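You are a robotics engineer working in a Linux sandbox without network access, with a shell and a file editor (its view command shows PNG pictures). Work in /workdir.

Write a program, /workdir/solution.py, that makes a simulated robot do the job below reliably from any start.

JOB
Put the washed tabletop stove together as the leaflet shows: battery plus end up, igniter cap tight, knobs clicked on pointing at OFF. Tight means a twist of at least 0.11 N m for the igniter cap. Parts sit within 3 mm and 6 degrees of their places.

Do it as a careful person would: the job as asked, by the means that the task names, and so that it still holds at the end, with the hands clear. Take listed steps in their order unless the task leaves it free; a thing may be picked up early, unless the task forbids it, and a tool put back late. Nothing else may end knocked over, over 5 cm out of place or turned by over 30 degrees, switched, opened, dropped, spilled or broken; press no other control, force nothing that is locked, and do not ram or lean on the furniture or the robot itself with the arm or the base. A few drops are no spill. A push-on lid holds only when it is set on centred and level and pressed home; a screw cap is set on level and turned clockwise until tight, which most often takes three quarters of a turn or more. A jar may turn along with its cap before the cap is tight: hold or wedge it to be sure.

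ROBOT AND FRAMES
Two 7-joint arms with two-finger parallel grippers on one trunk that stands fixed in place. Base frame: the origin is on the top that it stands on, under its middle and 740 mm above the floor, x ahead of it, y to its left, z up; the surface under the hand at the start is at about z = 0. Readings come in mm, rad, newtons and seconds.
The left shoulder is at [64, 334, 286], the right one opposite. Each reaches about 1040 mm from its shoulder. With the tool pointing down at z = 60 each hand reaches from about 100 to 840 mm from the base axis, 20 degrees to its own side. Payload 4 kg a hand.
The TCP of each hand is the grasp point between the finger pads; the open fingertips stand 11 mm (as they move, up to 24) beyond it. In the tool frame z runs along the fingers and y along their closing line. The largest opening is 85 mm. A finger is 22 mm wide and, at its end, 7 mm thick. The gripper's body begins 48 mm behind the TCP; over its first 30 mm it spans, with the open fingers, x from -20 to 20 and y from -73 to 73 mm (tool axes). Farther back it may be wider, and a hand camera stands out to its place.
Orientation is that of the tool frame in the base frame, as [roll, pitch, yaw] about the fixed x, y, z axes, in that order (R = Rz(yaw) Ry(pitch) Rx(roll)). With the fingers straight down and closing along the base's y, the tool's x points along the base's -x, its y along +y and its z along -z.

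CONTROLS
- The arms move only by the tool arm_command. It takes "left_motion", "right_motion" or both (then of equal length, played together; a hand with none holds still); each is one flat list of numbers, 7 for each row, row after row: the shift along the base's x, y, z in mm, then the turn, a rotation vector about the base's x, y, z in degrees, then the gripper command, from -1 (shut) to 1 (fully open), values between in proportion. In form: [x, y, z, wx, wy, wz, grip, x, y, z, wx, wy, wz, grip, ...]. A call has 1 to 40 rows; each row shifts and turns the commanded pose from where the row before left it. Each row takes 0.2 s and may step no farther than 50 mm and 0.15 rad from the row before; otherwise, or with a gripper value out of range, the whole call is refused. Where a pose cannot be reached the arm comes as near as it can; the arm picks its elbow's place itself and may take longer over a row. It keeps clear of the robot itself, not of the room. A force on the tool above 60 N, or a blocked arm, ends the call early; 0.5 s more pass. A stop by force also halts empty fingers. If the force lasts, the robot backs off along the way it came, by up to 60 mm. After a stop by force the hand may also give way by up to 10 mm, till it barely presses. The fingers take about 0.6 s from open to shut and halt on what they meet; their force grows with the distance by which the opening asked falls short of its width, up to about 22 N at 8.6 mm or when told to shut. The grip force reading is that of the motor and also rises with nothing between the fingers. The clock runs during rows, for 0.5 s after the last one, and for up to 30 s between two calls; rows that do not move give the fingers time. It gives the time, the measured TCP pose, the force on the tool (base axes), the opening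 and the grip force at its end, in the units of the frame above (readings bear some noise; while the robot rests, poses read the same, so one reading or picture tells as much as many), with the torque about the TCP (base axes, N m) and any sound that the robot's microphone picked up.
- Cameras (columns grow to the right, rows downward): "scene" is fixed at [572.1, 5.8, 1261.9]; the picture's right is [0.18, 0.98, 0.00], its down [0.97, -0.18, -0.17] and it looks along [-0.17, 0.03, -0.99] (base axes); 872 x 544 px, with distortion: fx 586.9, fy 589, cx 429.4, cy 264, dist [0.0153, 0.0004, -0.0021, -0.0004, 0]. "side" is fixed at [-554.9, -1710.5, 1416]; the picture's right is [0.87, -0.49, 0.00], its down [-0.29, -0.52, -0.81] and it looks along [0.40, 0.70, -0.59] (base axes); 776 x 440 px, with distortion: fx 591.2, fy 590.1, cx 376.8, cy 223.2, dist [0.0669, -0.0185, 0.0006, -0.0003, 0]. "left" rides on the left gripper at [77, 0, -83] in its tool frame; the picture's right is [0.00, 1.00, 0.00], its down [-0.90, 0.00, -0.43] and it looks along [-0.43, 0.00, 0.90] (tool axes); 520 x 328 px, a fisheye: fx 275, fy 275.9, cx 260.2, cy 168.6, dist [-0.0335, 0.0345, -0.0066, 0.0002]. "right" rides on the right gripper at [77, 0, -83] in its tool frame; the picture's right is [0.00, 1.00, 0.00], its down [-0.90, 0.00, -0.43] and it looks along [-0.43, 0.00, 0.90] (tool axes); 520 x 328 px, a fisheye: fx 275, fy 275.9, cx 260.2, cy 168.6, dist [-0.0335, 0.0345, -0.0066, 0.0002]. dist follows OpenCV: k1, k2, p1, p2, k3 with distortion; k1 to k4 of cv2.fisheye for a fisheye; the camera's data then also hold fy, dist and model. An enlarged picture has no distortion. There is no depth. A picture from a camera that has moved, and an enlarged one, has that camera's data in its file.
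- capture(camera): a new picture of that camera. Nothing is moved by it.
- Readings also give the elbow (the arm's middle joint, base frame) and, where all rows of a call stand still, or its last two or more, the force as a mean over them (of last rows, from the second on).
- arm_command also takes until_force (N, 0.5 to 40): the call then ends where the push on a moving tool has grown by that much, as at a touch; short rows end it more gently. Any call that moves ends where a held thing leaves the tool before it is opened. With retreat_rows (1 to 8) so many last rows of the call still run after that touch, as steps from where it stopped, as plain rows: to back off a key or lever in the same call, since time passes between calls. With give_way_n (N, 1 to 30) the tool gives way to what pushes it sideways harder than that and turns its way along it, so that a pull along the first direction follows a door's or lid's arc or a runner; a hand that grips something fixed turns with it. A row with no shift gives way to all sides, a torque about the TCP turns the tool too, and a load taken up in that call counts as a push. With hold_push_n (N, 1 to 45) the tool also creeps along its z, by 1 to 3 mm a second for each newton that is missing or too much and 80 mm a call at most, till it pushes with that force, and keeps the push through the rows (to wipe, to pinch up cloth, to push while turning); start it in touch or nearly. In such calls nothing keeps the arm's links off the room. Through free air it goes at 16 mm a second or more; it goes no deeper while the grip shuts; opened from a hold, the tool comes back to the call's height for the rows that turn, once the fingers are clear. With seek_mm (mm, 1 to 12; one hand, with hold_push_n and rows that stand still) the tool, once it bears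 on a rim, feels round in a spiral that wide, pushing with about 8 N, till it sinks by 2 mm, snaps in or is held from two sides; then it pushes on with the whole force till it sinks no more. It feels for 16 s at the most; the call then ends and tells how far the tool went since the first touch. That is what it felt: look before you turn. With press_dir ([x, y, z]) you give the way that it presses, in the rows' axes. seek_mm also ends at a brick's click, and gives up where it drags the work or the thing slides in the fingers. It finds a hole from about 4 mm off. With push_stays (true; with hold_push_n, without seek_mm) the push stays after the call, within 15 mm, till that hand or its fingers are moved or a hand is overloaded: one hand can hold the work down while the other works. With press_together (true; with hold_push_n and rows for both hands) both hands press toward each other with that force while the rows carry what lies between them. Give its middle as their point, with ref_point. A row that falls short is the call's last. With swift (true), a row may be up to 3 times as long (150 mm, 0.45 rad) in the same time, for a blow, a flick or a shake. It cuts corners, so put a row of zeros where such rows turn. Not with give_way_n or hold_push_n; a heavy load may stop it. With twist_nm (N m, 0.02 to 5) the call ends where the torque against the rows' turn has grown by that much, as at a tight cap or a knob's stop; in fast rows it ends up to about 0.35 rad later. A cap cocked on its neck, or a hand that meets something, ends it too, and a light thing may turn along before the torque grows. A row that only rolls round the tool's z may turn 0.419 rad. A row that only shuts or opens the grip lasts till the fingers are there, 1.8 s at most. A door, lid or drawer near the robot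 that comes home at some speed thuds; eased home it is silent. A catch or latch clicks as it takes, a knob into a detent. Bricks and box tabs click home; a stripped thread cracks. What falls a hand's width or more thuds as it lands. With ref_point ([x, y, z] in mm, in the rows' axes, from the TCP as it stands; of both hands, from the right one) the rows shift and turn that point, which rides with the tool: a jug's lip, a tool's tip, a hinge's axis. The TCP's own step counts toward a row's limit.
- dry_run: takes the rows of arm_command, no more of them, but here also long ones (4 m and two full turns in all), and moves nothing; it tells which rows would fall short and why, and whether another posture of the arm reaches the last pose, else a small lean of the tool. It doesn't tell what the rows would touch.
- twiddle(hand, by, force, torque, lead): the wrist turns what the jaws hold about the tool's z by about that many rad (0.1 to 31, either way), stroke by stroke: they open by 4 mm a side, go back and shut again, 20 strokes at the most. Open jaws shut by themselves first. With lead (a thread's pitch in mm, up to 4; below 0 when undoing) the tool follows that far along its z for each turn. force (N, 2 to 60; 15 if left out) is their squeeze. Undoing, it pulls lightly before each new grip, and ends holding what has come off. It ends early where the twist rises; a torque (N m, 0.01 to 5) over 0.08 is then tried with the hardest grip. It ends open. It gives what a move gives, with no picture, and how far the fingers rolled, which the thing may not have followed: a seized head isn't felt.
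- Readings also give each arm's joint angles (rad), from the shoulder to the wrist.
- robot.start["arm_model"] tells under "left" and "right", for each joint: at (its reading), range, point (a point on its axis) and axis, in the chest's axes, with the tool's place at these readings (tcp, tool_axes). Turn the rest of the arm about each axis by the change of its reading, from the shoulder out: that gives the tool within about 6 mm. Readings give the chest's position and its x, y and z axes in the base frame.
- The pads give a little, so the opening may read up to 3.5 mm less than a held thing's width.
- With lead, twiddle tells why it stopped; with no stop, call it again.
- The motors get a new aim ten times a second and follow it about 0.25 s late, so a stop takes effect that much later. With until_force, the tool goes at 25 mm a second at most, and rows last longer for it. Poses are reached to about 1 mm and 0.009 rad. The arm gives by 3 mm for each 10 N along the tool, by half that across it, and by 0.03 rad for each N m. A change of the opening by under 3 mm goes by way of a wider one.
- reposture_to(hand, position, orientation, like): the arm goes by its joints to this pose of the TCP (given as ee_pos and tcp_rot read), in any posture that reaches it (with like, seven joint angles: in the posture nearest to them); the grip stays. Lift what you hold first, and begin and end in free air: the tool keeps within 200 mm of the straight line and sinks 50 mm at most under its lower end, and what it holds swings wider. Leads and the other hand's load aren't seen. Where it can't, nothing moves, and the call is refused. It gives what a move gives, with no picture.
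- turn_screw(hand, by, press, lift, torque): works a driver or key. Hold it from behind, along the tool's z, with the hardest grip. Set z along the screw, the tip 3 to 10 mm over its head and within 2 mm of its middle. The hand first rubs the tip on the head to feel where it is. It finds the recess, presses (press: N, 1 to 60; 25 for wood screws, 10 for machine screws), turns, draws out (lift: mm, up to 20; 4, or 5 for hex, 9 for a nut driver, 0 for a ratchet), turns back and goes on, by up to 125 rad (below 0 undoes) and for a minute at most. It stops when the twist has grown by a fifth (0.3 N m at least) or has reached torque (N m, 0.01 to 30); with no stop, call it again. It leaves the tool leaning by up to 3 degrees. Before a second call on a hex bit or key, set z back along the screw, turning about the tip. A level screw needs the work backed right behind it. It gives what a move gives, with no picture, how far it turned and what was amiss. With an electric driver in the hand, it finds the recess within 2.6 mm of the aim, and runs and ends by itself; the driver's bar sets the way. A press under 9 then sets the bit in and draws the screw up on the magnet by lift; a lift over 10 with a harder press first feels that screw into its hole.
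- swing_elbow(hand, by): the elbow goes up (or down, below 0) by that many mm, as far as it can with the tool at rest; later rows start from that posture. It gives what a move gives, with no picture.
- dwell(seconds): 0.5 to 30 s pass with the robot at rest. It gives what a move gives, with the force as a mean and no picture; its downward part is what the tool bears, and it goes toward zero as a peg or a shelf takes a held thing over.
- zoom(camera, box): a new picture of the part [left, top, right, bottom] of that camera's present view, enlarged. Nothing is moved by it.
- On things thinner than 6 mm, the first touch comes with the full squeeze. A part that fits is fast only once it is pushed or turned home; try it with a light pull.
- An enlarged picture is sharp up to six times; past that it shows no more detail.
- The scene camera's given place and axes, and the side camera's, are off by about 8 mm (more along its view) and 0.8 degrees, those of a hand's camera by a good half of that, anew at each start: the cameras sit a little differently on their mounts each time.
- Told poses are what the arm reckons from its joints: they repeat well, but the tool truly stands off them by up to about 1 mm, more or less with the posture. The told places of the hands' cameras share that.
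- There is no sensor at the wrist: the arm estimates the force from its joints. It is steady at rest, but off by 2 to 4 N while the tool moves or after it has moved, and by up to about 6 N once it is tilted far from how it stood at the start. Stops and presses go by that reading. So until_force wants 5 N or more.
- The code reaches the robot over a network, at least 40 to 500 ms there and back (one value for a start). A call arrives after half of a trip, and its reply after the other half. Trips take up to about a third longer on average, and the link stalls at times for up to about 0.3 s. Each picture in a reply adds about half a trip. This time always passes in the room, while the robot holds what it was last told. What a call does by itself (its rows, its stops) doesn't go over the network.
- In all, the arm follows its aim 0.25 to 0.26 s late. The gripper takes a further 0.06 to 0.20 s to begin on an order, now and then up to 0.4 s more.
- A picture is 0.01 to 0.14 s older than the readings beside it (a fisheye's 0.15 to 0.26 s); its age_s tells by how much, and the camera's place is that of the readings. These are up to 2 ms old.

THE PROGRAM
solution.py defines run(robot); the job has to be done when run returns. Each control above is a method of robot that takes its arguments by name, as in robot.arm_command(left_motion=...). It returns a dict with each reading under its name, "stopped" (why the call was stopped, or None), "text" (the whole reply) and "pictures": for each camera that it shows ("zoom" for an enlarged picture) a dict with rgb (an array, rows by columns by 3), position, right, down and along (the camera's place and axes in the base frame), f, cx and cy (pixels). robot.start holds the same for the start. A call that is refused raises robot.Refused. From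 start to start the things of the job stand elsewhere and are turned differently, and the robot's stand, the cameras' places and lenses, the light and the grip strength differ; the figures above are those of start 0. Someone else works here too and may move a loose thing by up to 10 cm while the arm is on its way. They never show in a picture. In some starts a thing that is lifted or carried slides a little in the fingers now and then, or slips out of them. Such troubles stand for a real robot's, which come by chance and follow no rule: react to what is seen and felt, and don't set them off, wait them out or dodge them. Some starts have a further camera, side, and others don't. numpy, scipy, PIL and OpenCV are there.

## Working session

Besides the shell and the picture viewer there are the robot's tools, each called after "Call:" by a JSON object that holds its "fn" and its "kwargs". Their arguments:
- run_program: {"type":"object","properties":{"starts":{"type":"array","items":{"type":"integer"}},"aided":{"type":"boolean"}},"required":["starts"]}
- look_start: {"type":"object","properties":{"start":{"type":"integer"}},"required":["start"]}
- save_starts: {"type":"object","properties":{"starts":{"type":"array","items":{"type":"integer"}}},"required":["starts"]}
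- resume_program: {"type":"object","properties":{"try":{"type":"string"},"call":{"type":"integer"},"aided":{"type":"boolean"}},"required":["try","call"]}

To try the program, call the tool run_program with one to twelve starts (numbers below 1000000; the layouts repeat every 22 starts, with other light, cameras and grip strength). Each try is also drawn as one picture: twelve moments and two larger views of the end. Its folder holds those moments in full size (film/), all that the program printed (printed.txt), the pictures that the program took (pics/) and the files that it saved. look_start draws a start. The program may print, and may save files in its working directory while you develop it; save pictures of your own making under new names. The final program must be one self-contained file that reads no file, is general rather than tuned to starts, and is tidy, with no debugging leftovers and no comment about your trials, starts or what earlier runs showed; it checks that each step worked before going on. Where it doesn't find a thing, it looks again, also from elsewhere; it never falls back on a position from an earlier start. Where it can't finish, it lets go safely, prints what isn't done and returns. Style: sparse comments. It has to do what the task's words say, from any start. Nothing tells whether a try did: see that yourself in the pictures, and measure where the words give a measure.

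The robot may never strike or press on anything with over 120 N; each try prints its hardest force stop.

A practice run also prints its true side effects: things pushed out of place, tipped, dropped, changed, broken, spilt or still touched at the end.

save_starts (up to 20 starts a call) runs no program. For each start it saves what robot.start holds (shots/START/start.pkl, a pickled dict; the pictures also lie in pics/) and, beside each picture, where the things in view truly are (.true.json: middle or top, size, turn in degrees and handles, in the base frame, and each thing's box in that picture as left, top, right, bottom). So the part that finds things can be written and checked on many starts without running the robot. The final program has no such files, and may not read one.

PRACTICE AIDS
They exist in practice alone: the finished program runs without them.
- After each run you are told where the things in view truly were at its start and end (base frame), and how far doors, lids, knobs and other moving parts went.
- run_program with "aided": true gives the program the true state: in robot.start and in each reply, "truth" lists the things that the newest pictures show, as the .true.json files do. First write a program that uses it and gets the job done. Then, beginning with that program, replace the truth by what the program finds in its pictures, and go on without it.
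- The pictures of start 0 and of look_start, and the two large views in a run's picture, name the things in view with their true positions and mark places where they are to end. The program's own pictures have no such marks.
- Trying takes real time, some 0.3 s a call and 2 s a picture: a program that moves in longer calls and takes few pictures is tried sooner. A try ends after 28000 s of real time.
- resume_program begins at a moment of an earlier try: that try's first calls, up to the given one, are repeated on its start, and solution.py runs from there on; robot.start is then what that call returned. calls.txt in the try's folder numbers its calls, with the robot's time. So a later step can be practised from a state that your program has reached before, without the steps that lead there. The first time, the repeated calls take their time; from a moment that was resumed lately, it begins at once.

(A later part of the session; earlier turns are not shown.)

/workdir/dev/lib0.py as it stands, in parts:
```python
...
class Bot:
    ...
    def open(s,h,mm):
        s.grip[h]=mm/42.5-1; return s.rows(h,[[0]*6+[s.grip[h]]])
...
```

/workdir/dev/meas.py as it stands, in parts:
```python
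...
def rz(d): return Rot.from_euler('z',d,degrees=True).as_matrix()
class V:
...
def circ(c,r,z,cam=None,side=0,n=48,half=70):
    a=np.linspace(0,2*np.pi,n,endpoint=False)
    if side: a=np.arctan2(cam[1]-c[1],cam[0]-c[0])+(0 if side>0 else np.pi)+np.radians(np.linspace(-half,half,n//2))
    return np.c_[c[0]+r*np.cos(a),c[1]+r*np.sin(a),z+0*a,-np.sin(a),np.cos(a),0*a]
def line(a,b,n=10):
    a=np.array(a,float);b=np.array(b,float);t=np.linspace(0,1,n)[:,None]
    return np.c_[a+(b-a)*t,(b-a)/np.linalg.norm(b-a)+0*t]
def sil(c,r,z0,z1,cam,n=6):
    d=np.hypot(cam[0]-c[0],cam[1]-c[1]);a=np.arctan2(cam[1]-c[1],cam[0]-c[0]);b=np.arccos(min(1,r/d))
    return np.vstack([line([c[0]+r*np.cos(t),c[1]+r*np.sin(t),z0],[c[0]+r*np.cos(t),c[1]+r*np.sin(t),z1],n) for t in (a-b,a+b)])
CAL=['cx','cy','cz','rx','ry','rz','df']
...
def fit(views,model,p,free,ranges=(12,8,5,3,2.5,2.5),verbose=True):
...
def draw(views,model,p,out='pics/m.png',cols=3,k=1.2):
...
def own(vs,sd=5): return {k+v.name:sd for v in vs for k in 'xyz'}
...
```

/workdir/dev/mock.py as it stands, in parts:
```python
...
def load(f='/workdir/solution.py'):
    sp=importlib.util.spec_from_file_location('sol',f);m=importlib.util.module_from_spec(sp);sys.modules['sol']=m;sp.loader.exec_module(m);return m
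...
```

View /workdir/pics/m.png

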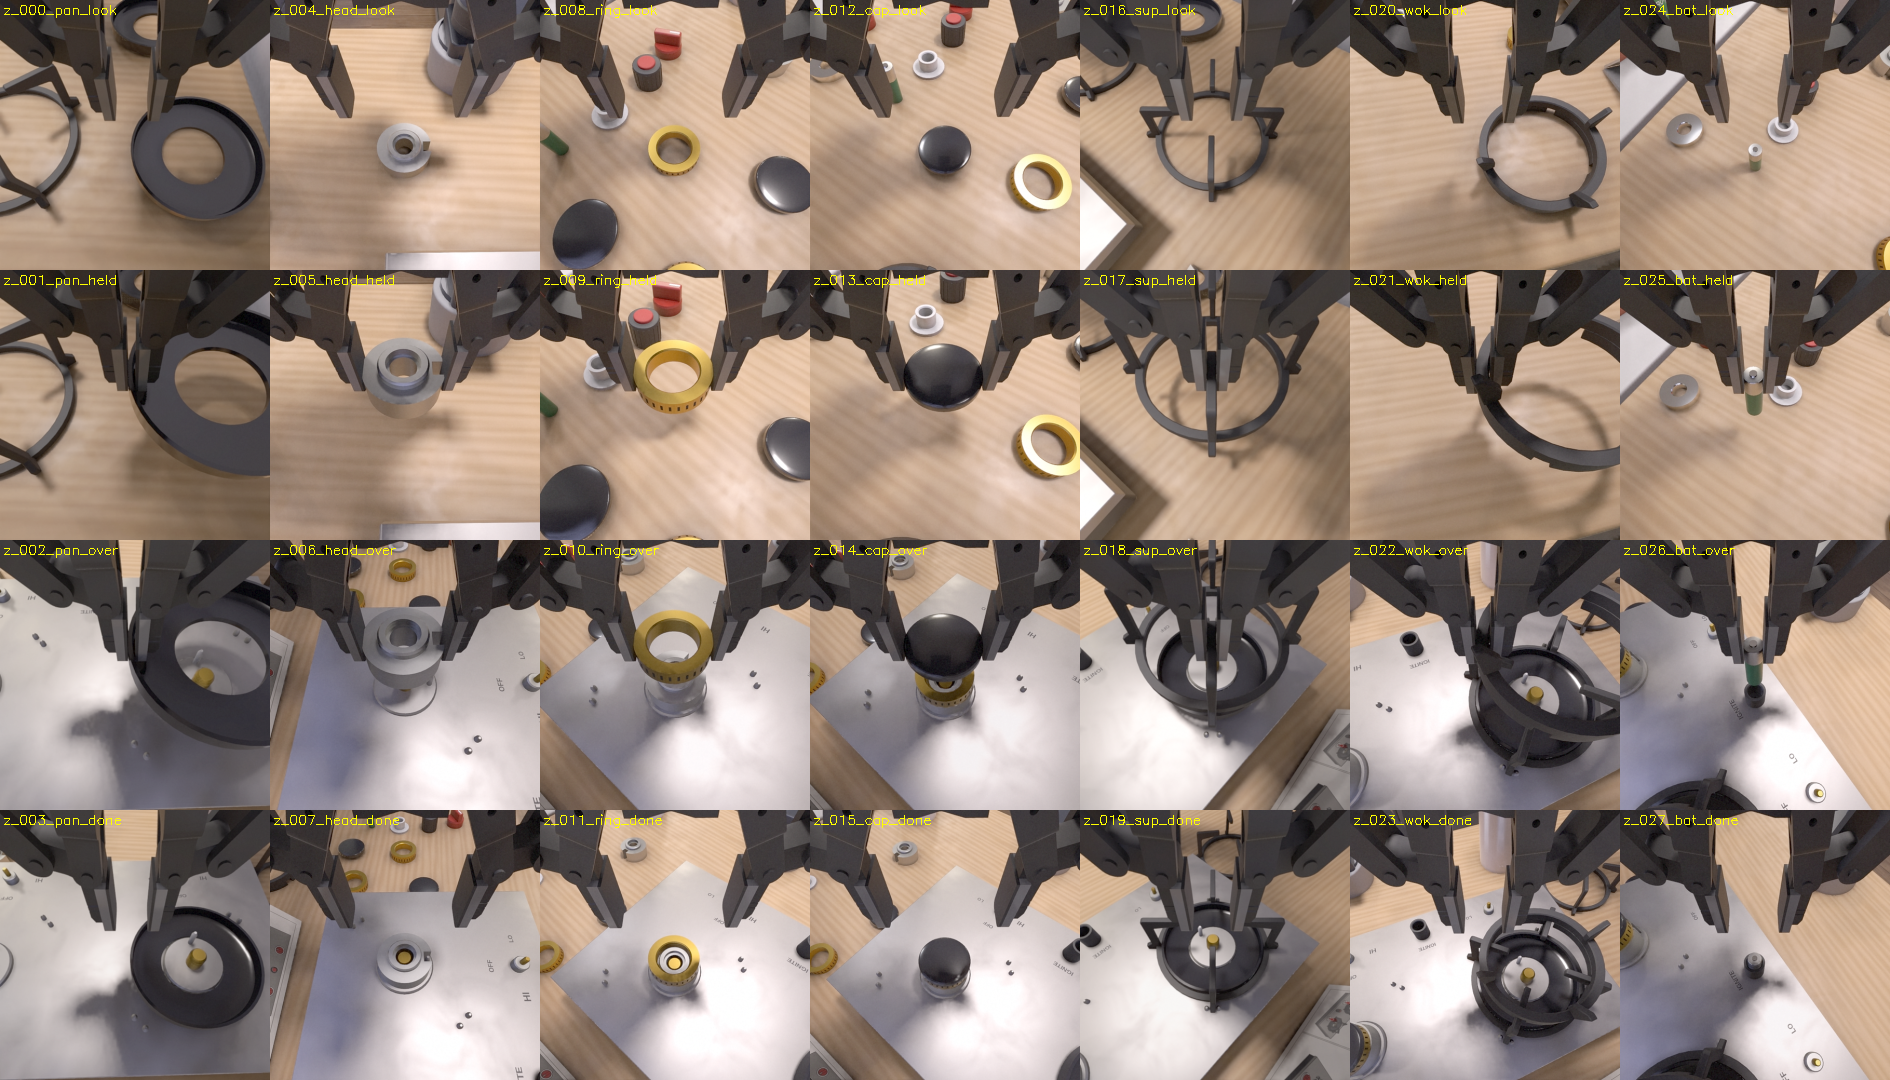

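```bash
cd /workdir; head -12 runs/008_start0/calls.txt | cut -c1-160; cat dev/m1.py dev/m2.py; sed -n 1,60p dev/m3.py; sed -n 1,40p dev/m4.py
```

```text
1 5.7 s arm_command
2 10.7 s arm_command
3 12.3 s swing_elbow
4 13.2 s swing_elbow
5 15.8 s arm_command
6 15.9 s zoom
7 16.9 s arm_command
8 17.8 s arm_command
9 19.0 s arm_command
10 20.7 s arm_command
11 20.8 s zoom
12 24.6 s arm_command
from meas import *
from scipy.optimize import least_squares
vs=[V('runs/006_start0/z_%03d'%i) for i in (6,8,10,12,14)]+[V('runs/005_start0/z_%03d'%i) for i in (6,11)]
obs=[]
for v in vs:
    im=v.im; m=(im[...,1]-im[...,2])>.35
    y,x=np.nonzero(m); obs.append((v,(x.mean(),y.mean())))
    print(v.C-v.d['tcp']-v.Rt@[77,0,-83])
def res(x): return np.r_[np.concatenate([v.proj(x[None,:3],x[3:])[0]-u for v,u in obs])/3,x[3:6]/4,x[6:]/.4]
x=least_squares(res,np.r_[356,230,80,np.zeros(6)]).x; print(x,res(x))
def model(p,cam):
    c=(0,0)
    return np.vstack([circ(c,p['jr'],p['jz']),sil(c,p['jR'],p['bz']+2,p['jz']-4,cam),circ(c,p['jR'],p['bz'],cam,1),circ(c,p['br'],p['bz']),circ(c,p['bR'],0,cam,1)])
v=vs[-1];cal=x[3:]
for nm,u in (('jtop',(285,63)),('jbase',(285,182)),('boss',(281,190))):
    C,d=v.ray((519-u[0],519-u[1]),cal);t=((x[:2]-C[:2])@d[:2])/(d[:2]@d[:2]);print(nm,C+t*d)
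p=dict(x=x[0],y=x[1],z=68.8,yaw=-89,jr=6,jR=8,jz=24,br=28.3,bR=29.3,bz=4,**dict(zip(CAL,cal)))
p=fit(vs,model,p,dict(x=3,y=3,z=5,cx=4,cy=4),ranges=(8,6,4))
p=fit(vs,model,p,dict(x=3,y=3,z=5,cx=4,cy=4,cz=4,rx=.4,ry=.4,rz=.4,jz=3,jr=1,jR=1,br=2,bR=2),ranges=(4,4,3,3,3))
p=fit(vs,model,p,dict(x=3,y=3,z=5,cx=4,cy=4,cz=4,rx=.4,ry=.4,rz=.4,bz=1,jz=3,jr=1,jR=1,br=2,bR=2),ranges=(3,3,3))
draw(vs[4:],model,p,cols=3,k=1.1)
pickle.dump(p,open('dev/p1.pkl','wb'))
from meas import *
p1=pickle.load(open('dev/p1.pkl','rb'));calp={k:p1[k] for k in CAL[:6]};cal=np.array(list(calp.values()))
A=lambda i:V('runs/005_start0/z_%03d'%i)
B=lambda i:V('runs/006_start0/z_%03d'%i)
F=lambda u,v,k=1:(519-u*k,519-v*k)
jl=onz(A(5),F(263,257),92,cal);jr=onz(A(10),F(233,260),92,cal)
yaw=np.degrees(np.arctan2(*(jr-jl)[1::-1]));print(jl,jr,yaw,np.linalg.norm(jr-jl))
O=(jl+jr)/2*[1,1,0];S=lambda P:rz(-yaw)@(P-O)
print('centre',S(np.array([329,124,0])),'back edge',S(onz(A(5),F(260,88),68,cal)),'left edge',S(onz(A(5),F(25,180),68,cal)))
print('pin',S(tri([(A(6),F(284,416)),(A(11),F(450,64))],cal)))
print('stemL',S(tri([(A(7),F(239,207)),(A(12),F(267,38))],cal)))
for z in (74,76,78):
  print(z,[S(onz(A(5),F(*u),z,cal)) for u in ((367,138),(391,154),(73,437),(98,475))],[S(onz(A(10),F(*u),z,cal)) for u in ((345,139),(368,156),(41,438),(64,477))])
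T=dict(x=O[0],y=O[1],z=0,yaw=yaw,**calp)
def stem(p,cam):
    c=(p['a'],p['b'])
    return np.vstack([circ(c,p['r1'],p['z1'],n=24),sil(c,p['r2'],p['z2']+1,p['z1']-3,cam),circ(c,p['r2'],p['z2'],cam,1,n=24),circ(c,p['r3'],p['z2']),circ(c,p['r4'],p['z0'],cam,1),sil(c,p['r4'],69,p['z2']-2,cam)])
s=S(tri([(A(7),F(239,207)),(A(12),F(267,38))],cal))
p=dict(T,a=s[0],b=s[1],z1=s[2],r1=2.1,r2=3.2,z2=78,r3=7.5,r4=8.6,z0=68)
p=fit([A(7),A(12)],stem,p,dict(a=1,b=1,z1=1,r1=.5,r2=.5,z2=2,r3=1,r4=1,z0=1),ranges=(8,5,4,3,3));draw([A(7),A(12)],stem,p,'pics/a.png',cols=2,k=1)
print('stemR',S(onz(A(9),F(230,201),p['z1'],cal)))
def tube(p,cam):
    c=(p['a'],p['b'])
    return np.vstack([circ(c,p['R'],p['zt']),circ(c,p['R'],68,cam,1),sil(c,p['R'],69,p['zt']-2,cam),circ(c,p['r'],p['zt']),circ(c,p['ri'],p['zt']-1.5)])
p=fit([A(8)],tube,dict(T,a=0,b=p['b'],zt=90,R=11.5,r=9.6,ri=8.2),dict(a=1,b=2,R=1,zt=3,r=1,ri=1),ranges=(20,12,8,5,4,3));draw([A(8)],tube,p,'pics/b.png',cols=1,k=1)
def pegs(p,cam):
    E=[]
    for sx in (-1,1):
      for k in (-1,1):
        for j in (-1,1):
            c=np.array([sx*p['d'],0])+rz(45)[:2,:2]@[k*p['rad'],j*p['gap']]
            E+=[circ(c,p['r1'],p['z1'],n=12),circ(c,p['r2'],68,cam,1,n=16),sil(c,p['r2'],69,p['z1']-3,cam,n=3)]
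      c=(sx*p['d'],0);E+=[circ(c,29,74),circ(c,6.1,92)]
      c=(sx*p['d'],p['py']);E+=[circ(c,p['pr1'],p['pz'],n=12),circ(c,p['pr'],74,cam,1,n=16),sil(c,p['pr'],75,p['pz']-4,cam)]
    return np.vstack(E)
vs=[A(5),A(10),A(11),B(9),B(11),B(13),B(16)]
p=fit(vs,pegs,dict(T,d=105,rad=80,gap=6,r1=1,r2=2.5,z1=76,py=-22,pr1=1.1,pz=92,pr=2.5),dict(x=1,y=1,yaw=1,d=1,rad=3,gap=1,r1=.3,r2=.5,z1=2,py=1,pr1=.3,pz=1,pr=.3),ranges=(6,5,4,3,2,2));draw(vs[:1],pegs,p,'pics/c.png',cols=1,k=1)
cv2.imwrite('pics/m.png',np.hstack([cv2.imread(f'pics/{c}.png') for c in 'abc']))
# fingers, tool frame
k=520/480
for i,pts in ((16,[(79,246),(103,246),(355,247),(379,247),(13,154),(39,154),(412,156)]),(17,[(139,263),(160,263),(299,264),(320,264),(110,191),(132,191),(320,192)]),(18,[(184,268),(202,268),(257,268),(275,268),(197,198),(255,198)]),(19,[(213,268),(245,268),(208,198)])):
    v=B(i);out=[]
    for u in pts:
        C,d=v.ray(F(*u,k),cal);C=v.Rt.T@(C-v.C)+[77,0,-83];d=v.Rt.T@d;out.append((C+d*(11-C[0])/d[0])[1:])
    print(v.d['opening'],*out)
from meas import *
A=lambda i:V('runs/005_start0/z_%03d'%i)
B=lambda i:V('runs/006_start0/z_%03d'%i)
c=(0,0);O=dict(x=0,y=0,z=0,yaw=0);out=[]
def go(name,vs,pts,z,model,p,fixed=(),yaw=False,show=(1,)):
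    print(name);q=seed({**O,**p},vs,pts,z)
    q=fit(vs,model,q,{**own(vs),**({'yaw':3} if yaw else {})},ranges=(16,12,8,6),verbose=False)
    q=fit(vs,model,q,{**own(vs),**{k:1 for k in p if k not in fixed and k not in CAL}},ranges=(7,5,4,3,3,2))
    for i in show: draw([vs[i]],model,q,'pics/a.png',cols=1,k=.95);out.append(cv2.imread('pics/a.png'))
ring=lambda p,cam:np.vstack([circ(c,p['R'],p['h']),circ(c,p['R'],0,cam,1),circ(c,p['rc'],p['h']),circ(c,p['r'],0,cam,-1,half=50),circ(c,p['r'],p['h']-p['ch'],cam,-1)])
go('ring',[A(20),A(21)],[(232,238),(229,238)],13,ring,dict(R=25,h=13,rc=17.5,r=16.5,ch=1),['R'],show=())
go('bezel',[A(24),A(25)],[(228,230),(219,238)],9,ring,dict(R=23,h=9,rc=9.6,r=8.6,ch=1),['R'],show=())
go('cap',[A(22),A(23)],[(228,232),(229,242)],12,lambda p,cam:np.vstack([circ(c,p['R'],p['h'],cam,-1,half=85),circ(c,p['R'],p['z0'],cam,1)]),dict(R=26,h=11,z0=4),['R','h'])
def head(p,cam):
    w=p['w'];e=np.sqrt(25**2-w*w)
    return np.vstack([circ(c,25,p['h']),circ(c,p['rs'],25),circ(c,p['rS'],p['h'],cam,1),circ(c,p['rc'],25),circ(c,p['r'],23),line([w,-p['n']-.5,p['h']],[w,-e+.5,p['h']]),line([-w,-p['n']-.5,p['h']],[-w,-e+.5,p['h']]),line([-w+.5,-p['n'],p['h']],[w-.5,-p['n'],p['h']]),circ(c,25,0,cam,1,half=50)])
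go('head',[A(18)],[(244,223)],25,head,dict(yaw=89,h=22,rs=15,rS=16,rc=10.5,r=8.5,w=4.7,n=18),yaw=True,show=(0,))
def knob(p,cam):
    w=p['w'];L=p['L']
    return np.vstack([circ(c,18,0,cam,1),circ(c,p['r'],p['h'],cam,1,half=50),sil(c,18,1,8,cam),line([w,-14,27],[w,14,27]),line([-w,-14,27],[-w,14,27]),line([p['m'],5,28],[p['m'],15,28]),line([-p['m'],5,28],[-p['m'],15,28]),line([-1,p['m0'],28],[1,p['m0'],28],4),line([-1,p['m1'],28],[1,p['m1'],28],4),line([-3,L,27],[3,L,27],4),line([-3,-L,27],[3,-L,27],4)])
go('knob',[A(30),A(31)],[(224,228),(228,160)],28,knob,dict(yaw=25,h=12,r=17,w=4.5,L=17.5,m=1.5,m0=3,m1=16),yaw=True,show=(0,1))
go('ign',[A(32),A(33)],[(197,186),(200,170)],30,lambda p,cam:np.vstack([circ(c,p['R'],p['h'],cam,-1),circ(c,p['R'],0,cam,1),sil(c,p['Rr'],4,22,cam),circ(c,p['r'],p['H'],cam,-1),circ(c,p['r'],p['h2'],cam,1)]),dict(R=16,Rr=16.4,h=27,r=10,H=29,h2=28))
go('holder',[A(34),A(35)],[(229,230),(232,215)],18,lambda p,cam:np.vstack([circ(c,p['R'],p['h']),circ(c,p['r'],p['H']),circ(c,p['ri'],p['H'])]),dict(R=19,h=4,r=11,ri=8.5,H=18))
go('bat',[A(28),A(29)],[(226,197),(218,136)],49,lambda p,cam:np.vstack([circ(c,p['R'],49),circ(c,p['R'],0,cam,1),circ(c,p['R'],p['g'],cam,1),sil(c,p['R'],3,46,cam,12),circ(c,p['r'],p['H'],n=16)]),dict(R=7,g=33,r=2.7,H=50.3),show=())
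def rot4(E,a0=0): return np.vstack([np.c_[E[:,:3]@rz(a+a0).T,E[:,3:]@rz(a+a0).T] for a in (0,90,180,270)])
def wok(p,cam):
    w=p['w']
    return np.vstack([circ(c,p['R'],p['h'],cam,-1,half=85),circ(c,p['R'],0,cam,1),circ(c,p['r'],p['h'],cam,1),circ(c,p['r'],0,cam,-1,half=55),
      rot4(np.vstack([line([p['e'],-1.5,p['H']],[p['e'],1.5,p['H']],3),line([p['e']-4,w,p['H']],[p['e']-1,w,p['H']],3),line([p['e']-4,-w,p['H']],[p['e']-1,-w,p['H']],3)])),
      rot4(np.vstack([line([p['R'],p['nw'],1],[p['R'],p['nw'],4],3),line([p['R'],-p['nw'],1],[p['R'],-p['nw'],4],3),line([p['R'],-2,p['nh']],[p['R'],2,p['nh']],3)]),45)])
go('wok',[A(26),A(27)],[(236,240),(234,276)],18,wok,dict(yaw=10,R=58,r=50,h=18,e=66,H=39.5,w=2.5,nw=4,nh=6),['e','nw','nh'],yaw=True,show=(0,1))
p1=pickle.load(open('dev/p1.pkl','rb'));calp={k:p1[k] for k in CAL[:6]}
def sup(p,cam):
    w=p['w']
    return np.vstack([circ(c,p['R'],p['h'],cam,-1,half=85),circ(c,p['R'],p['h0'],cam,1),circ(c,p['r'],p['h'],cam,1),circ(c,p['r'],p['h0'],cam,-1,half=55),
      rot4(np.vstack([line([p['e'],-1.5,59.5],[p['e'],1.5,59.5],3),line([p['i'],-1.5,59.5],[p['i'],1.5,59.5],3),line([34,w,59.5],[66,w,59.5]),line([34,-w,59.5],[66,-w,59.5]),line([p['t'],-1.5,0.3],[p['t'],1.5,0.3],3)]),45)])
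vs=[B(20),B(21),B(22),B(23)]
cal=np.array(list(calp.values()))
pts=lambda vs,P:[(519-v.proj(np.array([P]),cal)[0])*480/520 for v in vs]
go('sup',vs,pts(vs,[429,460,0]),0,sup,dict(calp,yaw=84,R=71,r=64,h=12,h0=5,e=72,i=28,w=3,t=82),yaw=True,show=(1,3))
vs=[B(24),B(25),B(26),B(27)]
go('pan',vs,pts(vs,[443,647,0]),0,lambda p,cam:np.vstack([circ(c,p['R'],16),circ(c,p['Ri'],16),circ(c,p['r'],p['h']),circ(c,p['R'],p['z0'],cam,1,half=40)]),dict(calp,R=62,Ri=59.5,r=31,h=3,z0=1),show=(3,))
while len(out)%4: out.append(0*out[0])
cv2.imwrite('pics/m.png',np.vstack([np.hstack(out[i:i+4]) for i in range(0,len(out),4)]))
from meas import *
exec(open('dev/m3.py').read().split("ring=lambda")[0])
p1=pickle.load(open('dev/p1.pkl','rb'));calp={k:p1[k] for k in CAL[:6]};cal=np.array(list(calp.values()))
model=lambda p,cam:np.vstack([circ(c,6.1,92),sil(c,8.05,76,88,cam),circ(c,8.05,74,cam,1),circ(c,28.95,74)])
Rm=Rot.from_euler('zyx',[90,-25.45,0],degrees=True).as_matrix()
for mode in ('told','tcp','tcp+camR'):
    vs=[B(i) for i in (6,7,8,9,10,11,12,13,14,15,16,17)]
    o=[]
    for v in vs:
        if mode=='tcp': v.C=v.d['tcp']+v.Rt@[77,0,-84.2]; v.R=v.Rt@Rm
        if mode=='tcp+camR': v.Rt=v.R@Rm.T; v.C=v.d['tcp']+v.Rt@[77,0,-84.2]
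        q=fit([v],model,dict(p1,z=0),dict(x=3,y=3,z=3),ranges=(6,4,3,2),verbose=False);o.append([q[k] for k in 'xyz'])
    o=np.array(o);M=np.vstack([np.c_[np.eye(3),v.Rt[:,:2]] for v in vs]);r=o.ravel()-M@np.linalg.lstsq(M,o.ravel())[0]
    print(mode,r.reshape(-1,3).std(0));print(r.reshape(-1,3).T)
def rot4(E,a0=0): return np.vstack([np.c_[E[:,:3]@rz(a+a0).T,E[:,3:]@rz(a+a0).T] for a in (0,90,180,270)])
def sup(p,cam):
    E=[circ(c,p['R'],p['h'],cam,-1,half=85),circ(c,p['R'],p['h0'],cam,1),circ(c,p['r'],p['h'],cam,1),circ(c,p['r'],p['h0'],cam,-1,half=55)]
    for a in (45,135,225,315):
        cm=rz(-a)@cam;w=p['w']*np.sign(cm[1]);wo=w*np.sign(cm[0]-70)
        e=np.vstack([line([34,-w,p['H']],[66,-w,p['H']]),line([34,w,p['u0']],[56,w,p['u1']]),line([p['e'],-wo,18],[p['e'],-wo,55]),line([p['ei'],wo,14],[p['ei'],wo,42]),line([p['i'],w*np.sign(cm[0]-30),55],[p['i'],w*np.sign(cm[0]-30),58],3)]+([line([p['t'],-1.5,p['tz']],[p['t'],1.5,p['tz']],3),line([p['t'],-wo,2],[p['t'],-wo,7],3),line([p['i'],-1.5,p['H']],[p['i'],1.5,p['H']],3)] if cm[0]>0 else []))
        E.append(np.c_[e[:,:3]@rz(a).T,e[:,3:]@rz(a).T])
    return np.vstack(E)
vs=[B(20),B(21),B(22),B(23)]
v=vs[3];k=520/480
for u in [(164,146),(164,166),(40,165),(50,325),(52,338),(78,205),(85,305),(55,300)]:
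    C,d=v.ray((519-u[0]*k,519-u[1]*k),cal);n=rz(-51)@[0,1,0];P=C+d*(((np.array([429,460,0])-C)@n+2.7)/(d@n));print(u,rz(51)@(P-[429,460,0]))
p=dict(calp,x=429,y=460,z=0,yaw=84,R=71,r=64,h=8,h0=0,e=71,ei=63,i=30,w=2.7,t=82,tz=0,H=59.5,u0=53,u1=47)
p=fit(vs,sup,p,dict(x=2,y=2,z=1,yaw=1,h=2,h0=2),ranges=(8,6,4))
p=fit(vs,sup,p,dict(x=2,y=2,yaw=1,**{k:1 for k in 'R r h h0 e ei i w t tz H u0 u1'.split()},**own(vs,.3)),ranges=(6,5,4,3,2))
draw([vs[1],vs[3]],sup,p,'pics/b.png',cols=2,k=.95)
go('cap',[A(22),A(23)],[(228,232),(229,240)],12,lambda p,cam:np.vstack([circ(c,p['r'],p['h'],cam,-1,half=85),circ(c,p['R'],p['z0'],cam,1),sil(c,26,5,10,cam)]),dict(R=26,r=25.5,h=11.5,z0=4,z=-3),['R','h'])
cv2.imwrite('pics/m.png',np.hstack([cv2.imread('pics/b.png'),out[0]]))
# arm solver
from kin0 import fk
m=pickle.load(open('shots/0/start.pkl','rb'))['arm_model']['right']
for W in ([1]*7,[1,1,1,1,1,1,.5]):
    q=np.array([-0.017,0.34,-0.019,2.115,0.012,0.684,-0.012]);Wi=np.diag(1/np.array(W,float))
    for i in range(160):
        P,a,t,R=fk(m,q);J=np.r_[np.cross(a,t-P).T/1000,a.T];q=q+Wi@J.T@np.linalg.solve(J@Wi@J.T,[0,0,0,0,0,np.radians(1)])
        if i in(79,159):print(W,q)
```

```bash
cd /workdir; cat > dev/m5.py <<'E'
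from meas import *
A=lambda i:V('runs/005_start0/z_%03d'%i)
B=lambda i:V('runs/006_start0/z_%03d'%i)
C=lambda i:V('runs/008_start0/z_%03d'%i)
p1=pickle.load(open('dev/p1.pkl','rb'));calp={k:p1[k] for k in CAL[:6]}
def stove(p,cam):
    E=[];D=68
    for sx in (-1,1):
      c=(sx*p['d'],p['by'])
      for k in (-1,1):
        for j in (-1,1):
            g=np.array(c)+rz(45)[:2,:2]@[k*p['rad'],j*p['gap']]
            E+=[circ(g,p['gr'],D,cam,1,n=16),sil(g,p['gr'],D+1,D+4,cam,n=3)]
      E+=[circ(c,p['br'],73),circ(c,p['bR'],D,cam,1),circ(c,p['jr'],p['jz'],n=24),circ(c,p['jR'],73,cam,1),sil(c,p['jR'],75,87,cam)]
      g=(c[0],c[1]+p['py']);E+=[circ(g,p['pr'],73,cam,1,n=16),sil(g,p['pr'],75,85,cam)]
      g=(c[0],p['sy']);E+=[circ(g,p['r1'],p['z1'],n=12),sil(g,p['r2'],78,85,cam),circ(g,p['r2'],p['z2'],cam,1,n=12),circ(g,p['r3'],p['z2'],n=24),circ(g,p['r4'],D,cam,1,n=24)]
    g=(0,p['sy']);E+=[circ(g,p['R'],p['zt'],cam,-1,half=85),circ(g,p['R'],D,cam,1),sil(g,p['R'],69,88,cam)]
    X,Y=p['X'],p['Y']
    E+=[line((-X,-Y,D),(X,-Y,D),60),line((-X,Y,D),(X,Y,D),60),line((X,-Y,D),(X,Y,D),40),line((-X,-Y,D),(-X,Y,D),40)]
    return np.vstack(E)
vs=[A(i) for i in (5,6,7,8,9,10,11,12,13)]+[B(i) for i in (6,7,8,9,10,11,12,13,14,15,16)]
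G=dict(d=105,by=30,rad=79,gap=6.2,gr=2.4,br=29,bR=30.4,jr=6.1,jz=91,jR=8.05,py=-22.8,pr=2.5,sy=-90,r1=2.05,z1=87.5,r2=3.05,z2=77,r3=7.4,r4=8.3,R=11.2,zt=91,X=210,Y=125)
c=np.array([p1['x'],p1['y']])-rz(-89)[:2,:2]@[-105,30];print(c)
p=dict(G,**calp,x=c[0],y=c[1],z=1,yaw=-89)
p=fit(vs,stove,p,dict(x=2,y=2,z=1,yaw=1),ranges=(12,8,6,4))
p['cz']+=p['z'];p['z']=0
p=fit(vs,stove,p,dict(x=2,y=2,yaw=1,cx=2,cy=2,cz=3,rx=.3,ry=.3,rz=.3,**own(vs,.25)),ranges=(8,5,4))
p=fit(vs,stove,p,dict(x=2,y=2,yaw=1,cx=2,cy=2,cz=3,rx=.3,ry=.3,rz=.3,**{k:.7 for k in G},**own(vs,.25)),ranges=(5,4,3,2))
print(np.array([[p[k+v.name] for v in vs] for k in 'xyz']))
draw([vs[i] for i in (0,3,6,7,8,12)],stove,p,cols=3,k=1.1)
E
python3 dev/m5.py 2>&1 | tail -7
```

```text
x=328.24(0.10) y=124.85(0.07) yaw=-88.99(0.04) cx=-1.31(0.09) cy=-1.06(0.11) cz=5.83(0.08) rx=0.37(0.02) ry=-0.27(0.03) rz=0.11(0.05)
  rms [0.31 0.35 0.33 0.32 0.41 0.32 0.41 0.3  0.33 0.38 0.34 0.35 0.34 0.38 0.38 0.35 0.39 0.33 0.39 0.3 ] inl [0.77 0.83 0.59 0.61 0.58 0.75 0.56 0.4  0.46 0.72 0.73 0.71 0.7  0.73 0.7  0.81 0.67 0.77 0.62 0.75]
x=328.03(0.10) y=124.90(0.10) yaw=-88.98(0.04) cx=-1.62(0.11) cy=-1.13(0.11) cz=7.06(0.13) rx=0.31(0.02) ry=-0.39(0.02) rz=0.15(0.04) d=104.99(0.08) by=30.25(0.06) rad=78.09(0.08) gap=6.59(0.04) gr=2.59(0.03) br=28.54(0.03) bR=30.00(0.04) jr=6.00(0.02) jz=90.95(0.05) jR=7.92(0.02) py=-22.57(0.03) pr=2.56(0.02) sy=-89.74(0.08) r1=2.01(0.02) z1=86.82(0.07) r2=2.92(0.02) z2=77.38(0.07) r3=6.96(0.02) r4=7.88(0.04) R=10.95(0.03) zt=90.16(0.17) X=209.55(0.17) Y=124.86(0.10)
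  rms [0.25 0.22 0.26 0.13 0.21 0.28 0.31 0.25 0.28 0.21 0.27 0.23 0.27 0.22 0.29 0.21 0.3  0.23 0.32 0.26] inl [0.95 0.95 1.   1.   0.98 0.94 0.81 0.88 0.91 0.98 0.95 0.97 0.93 0.98 0.89 0.98 0.86 0.99 0.9  0.9 ]
[[ 0.1   0.47 -0.01 -0.14  0.19 -0.04 -0.45  0.27  0.21  0.07 -0.11 -0.19  0.09 -0.2   0.17  0.23  0.05 -0.12 -0.45 -0.14]
 [-0.07  0.06 -0.69  0.69  0.65  0.18 -0.22 -0.19  0.08 -0.18 -0.48  0.06 -0.14 -0.04  0.19  0.    0.09 -0.07  0.05  0.03]
 [ 0.27  0.02  0.09  0.08  0.05 -0.04 -0.08  0.37  0.06 -0.31 -0.16 -0.26  0.14 -0.07  0.39 -0.13  0.37 -0.32 -0.04 -0.26]]
```

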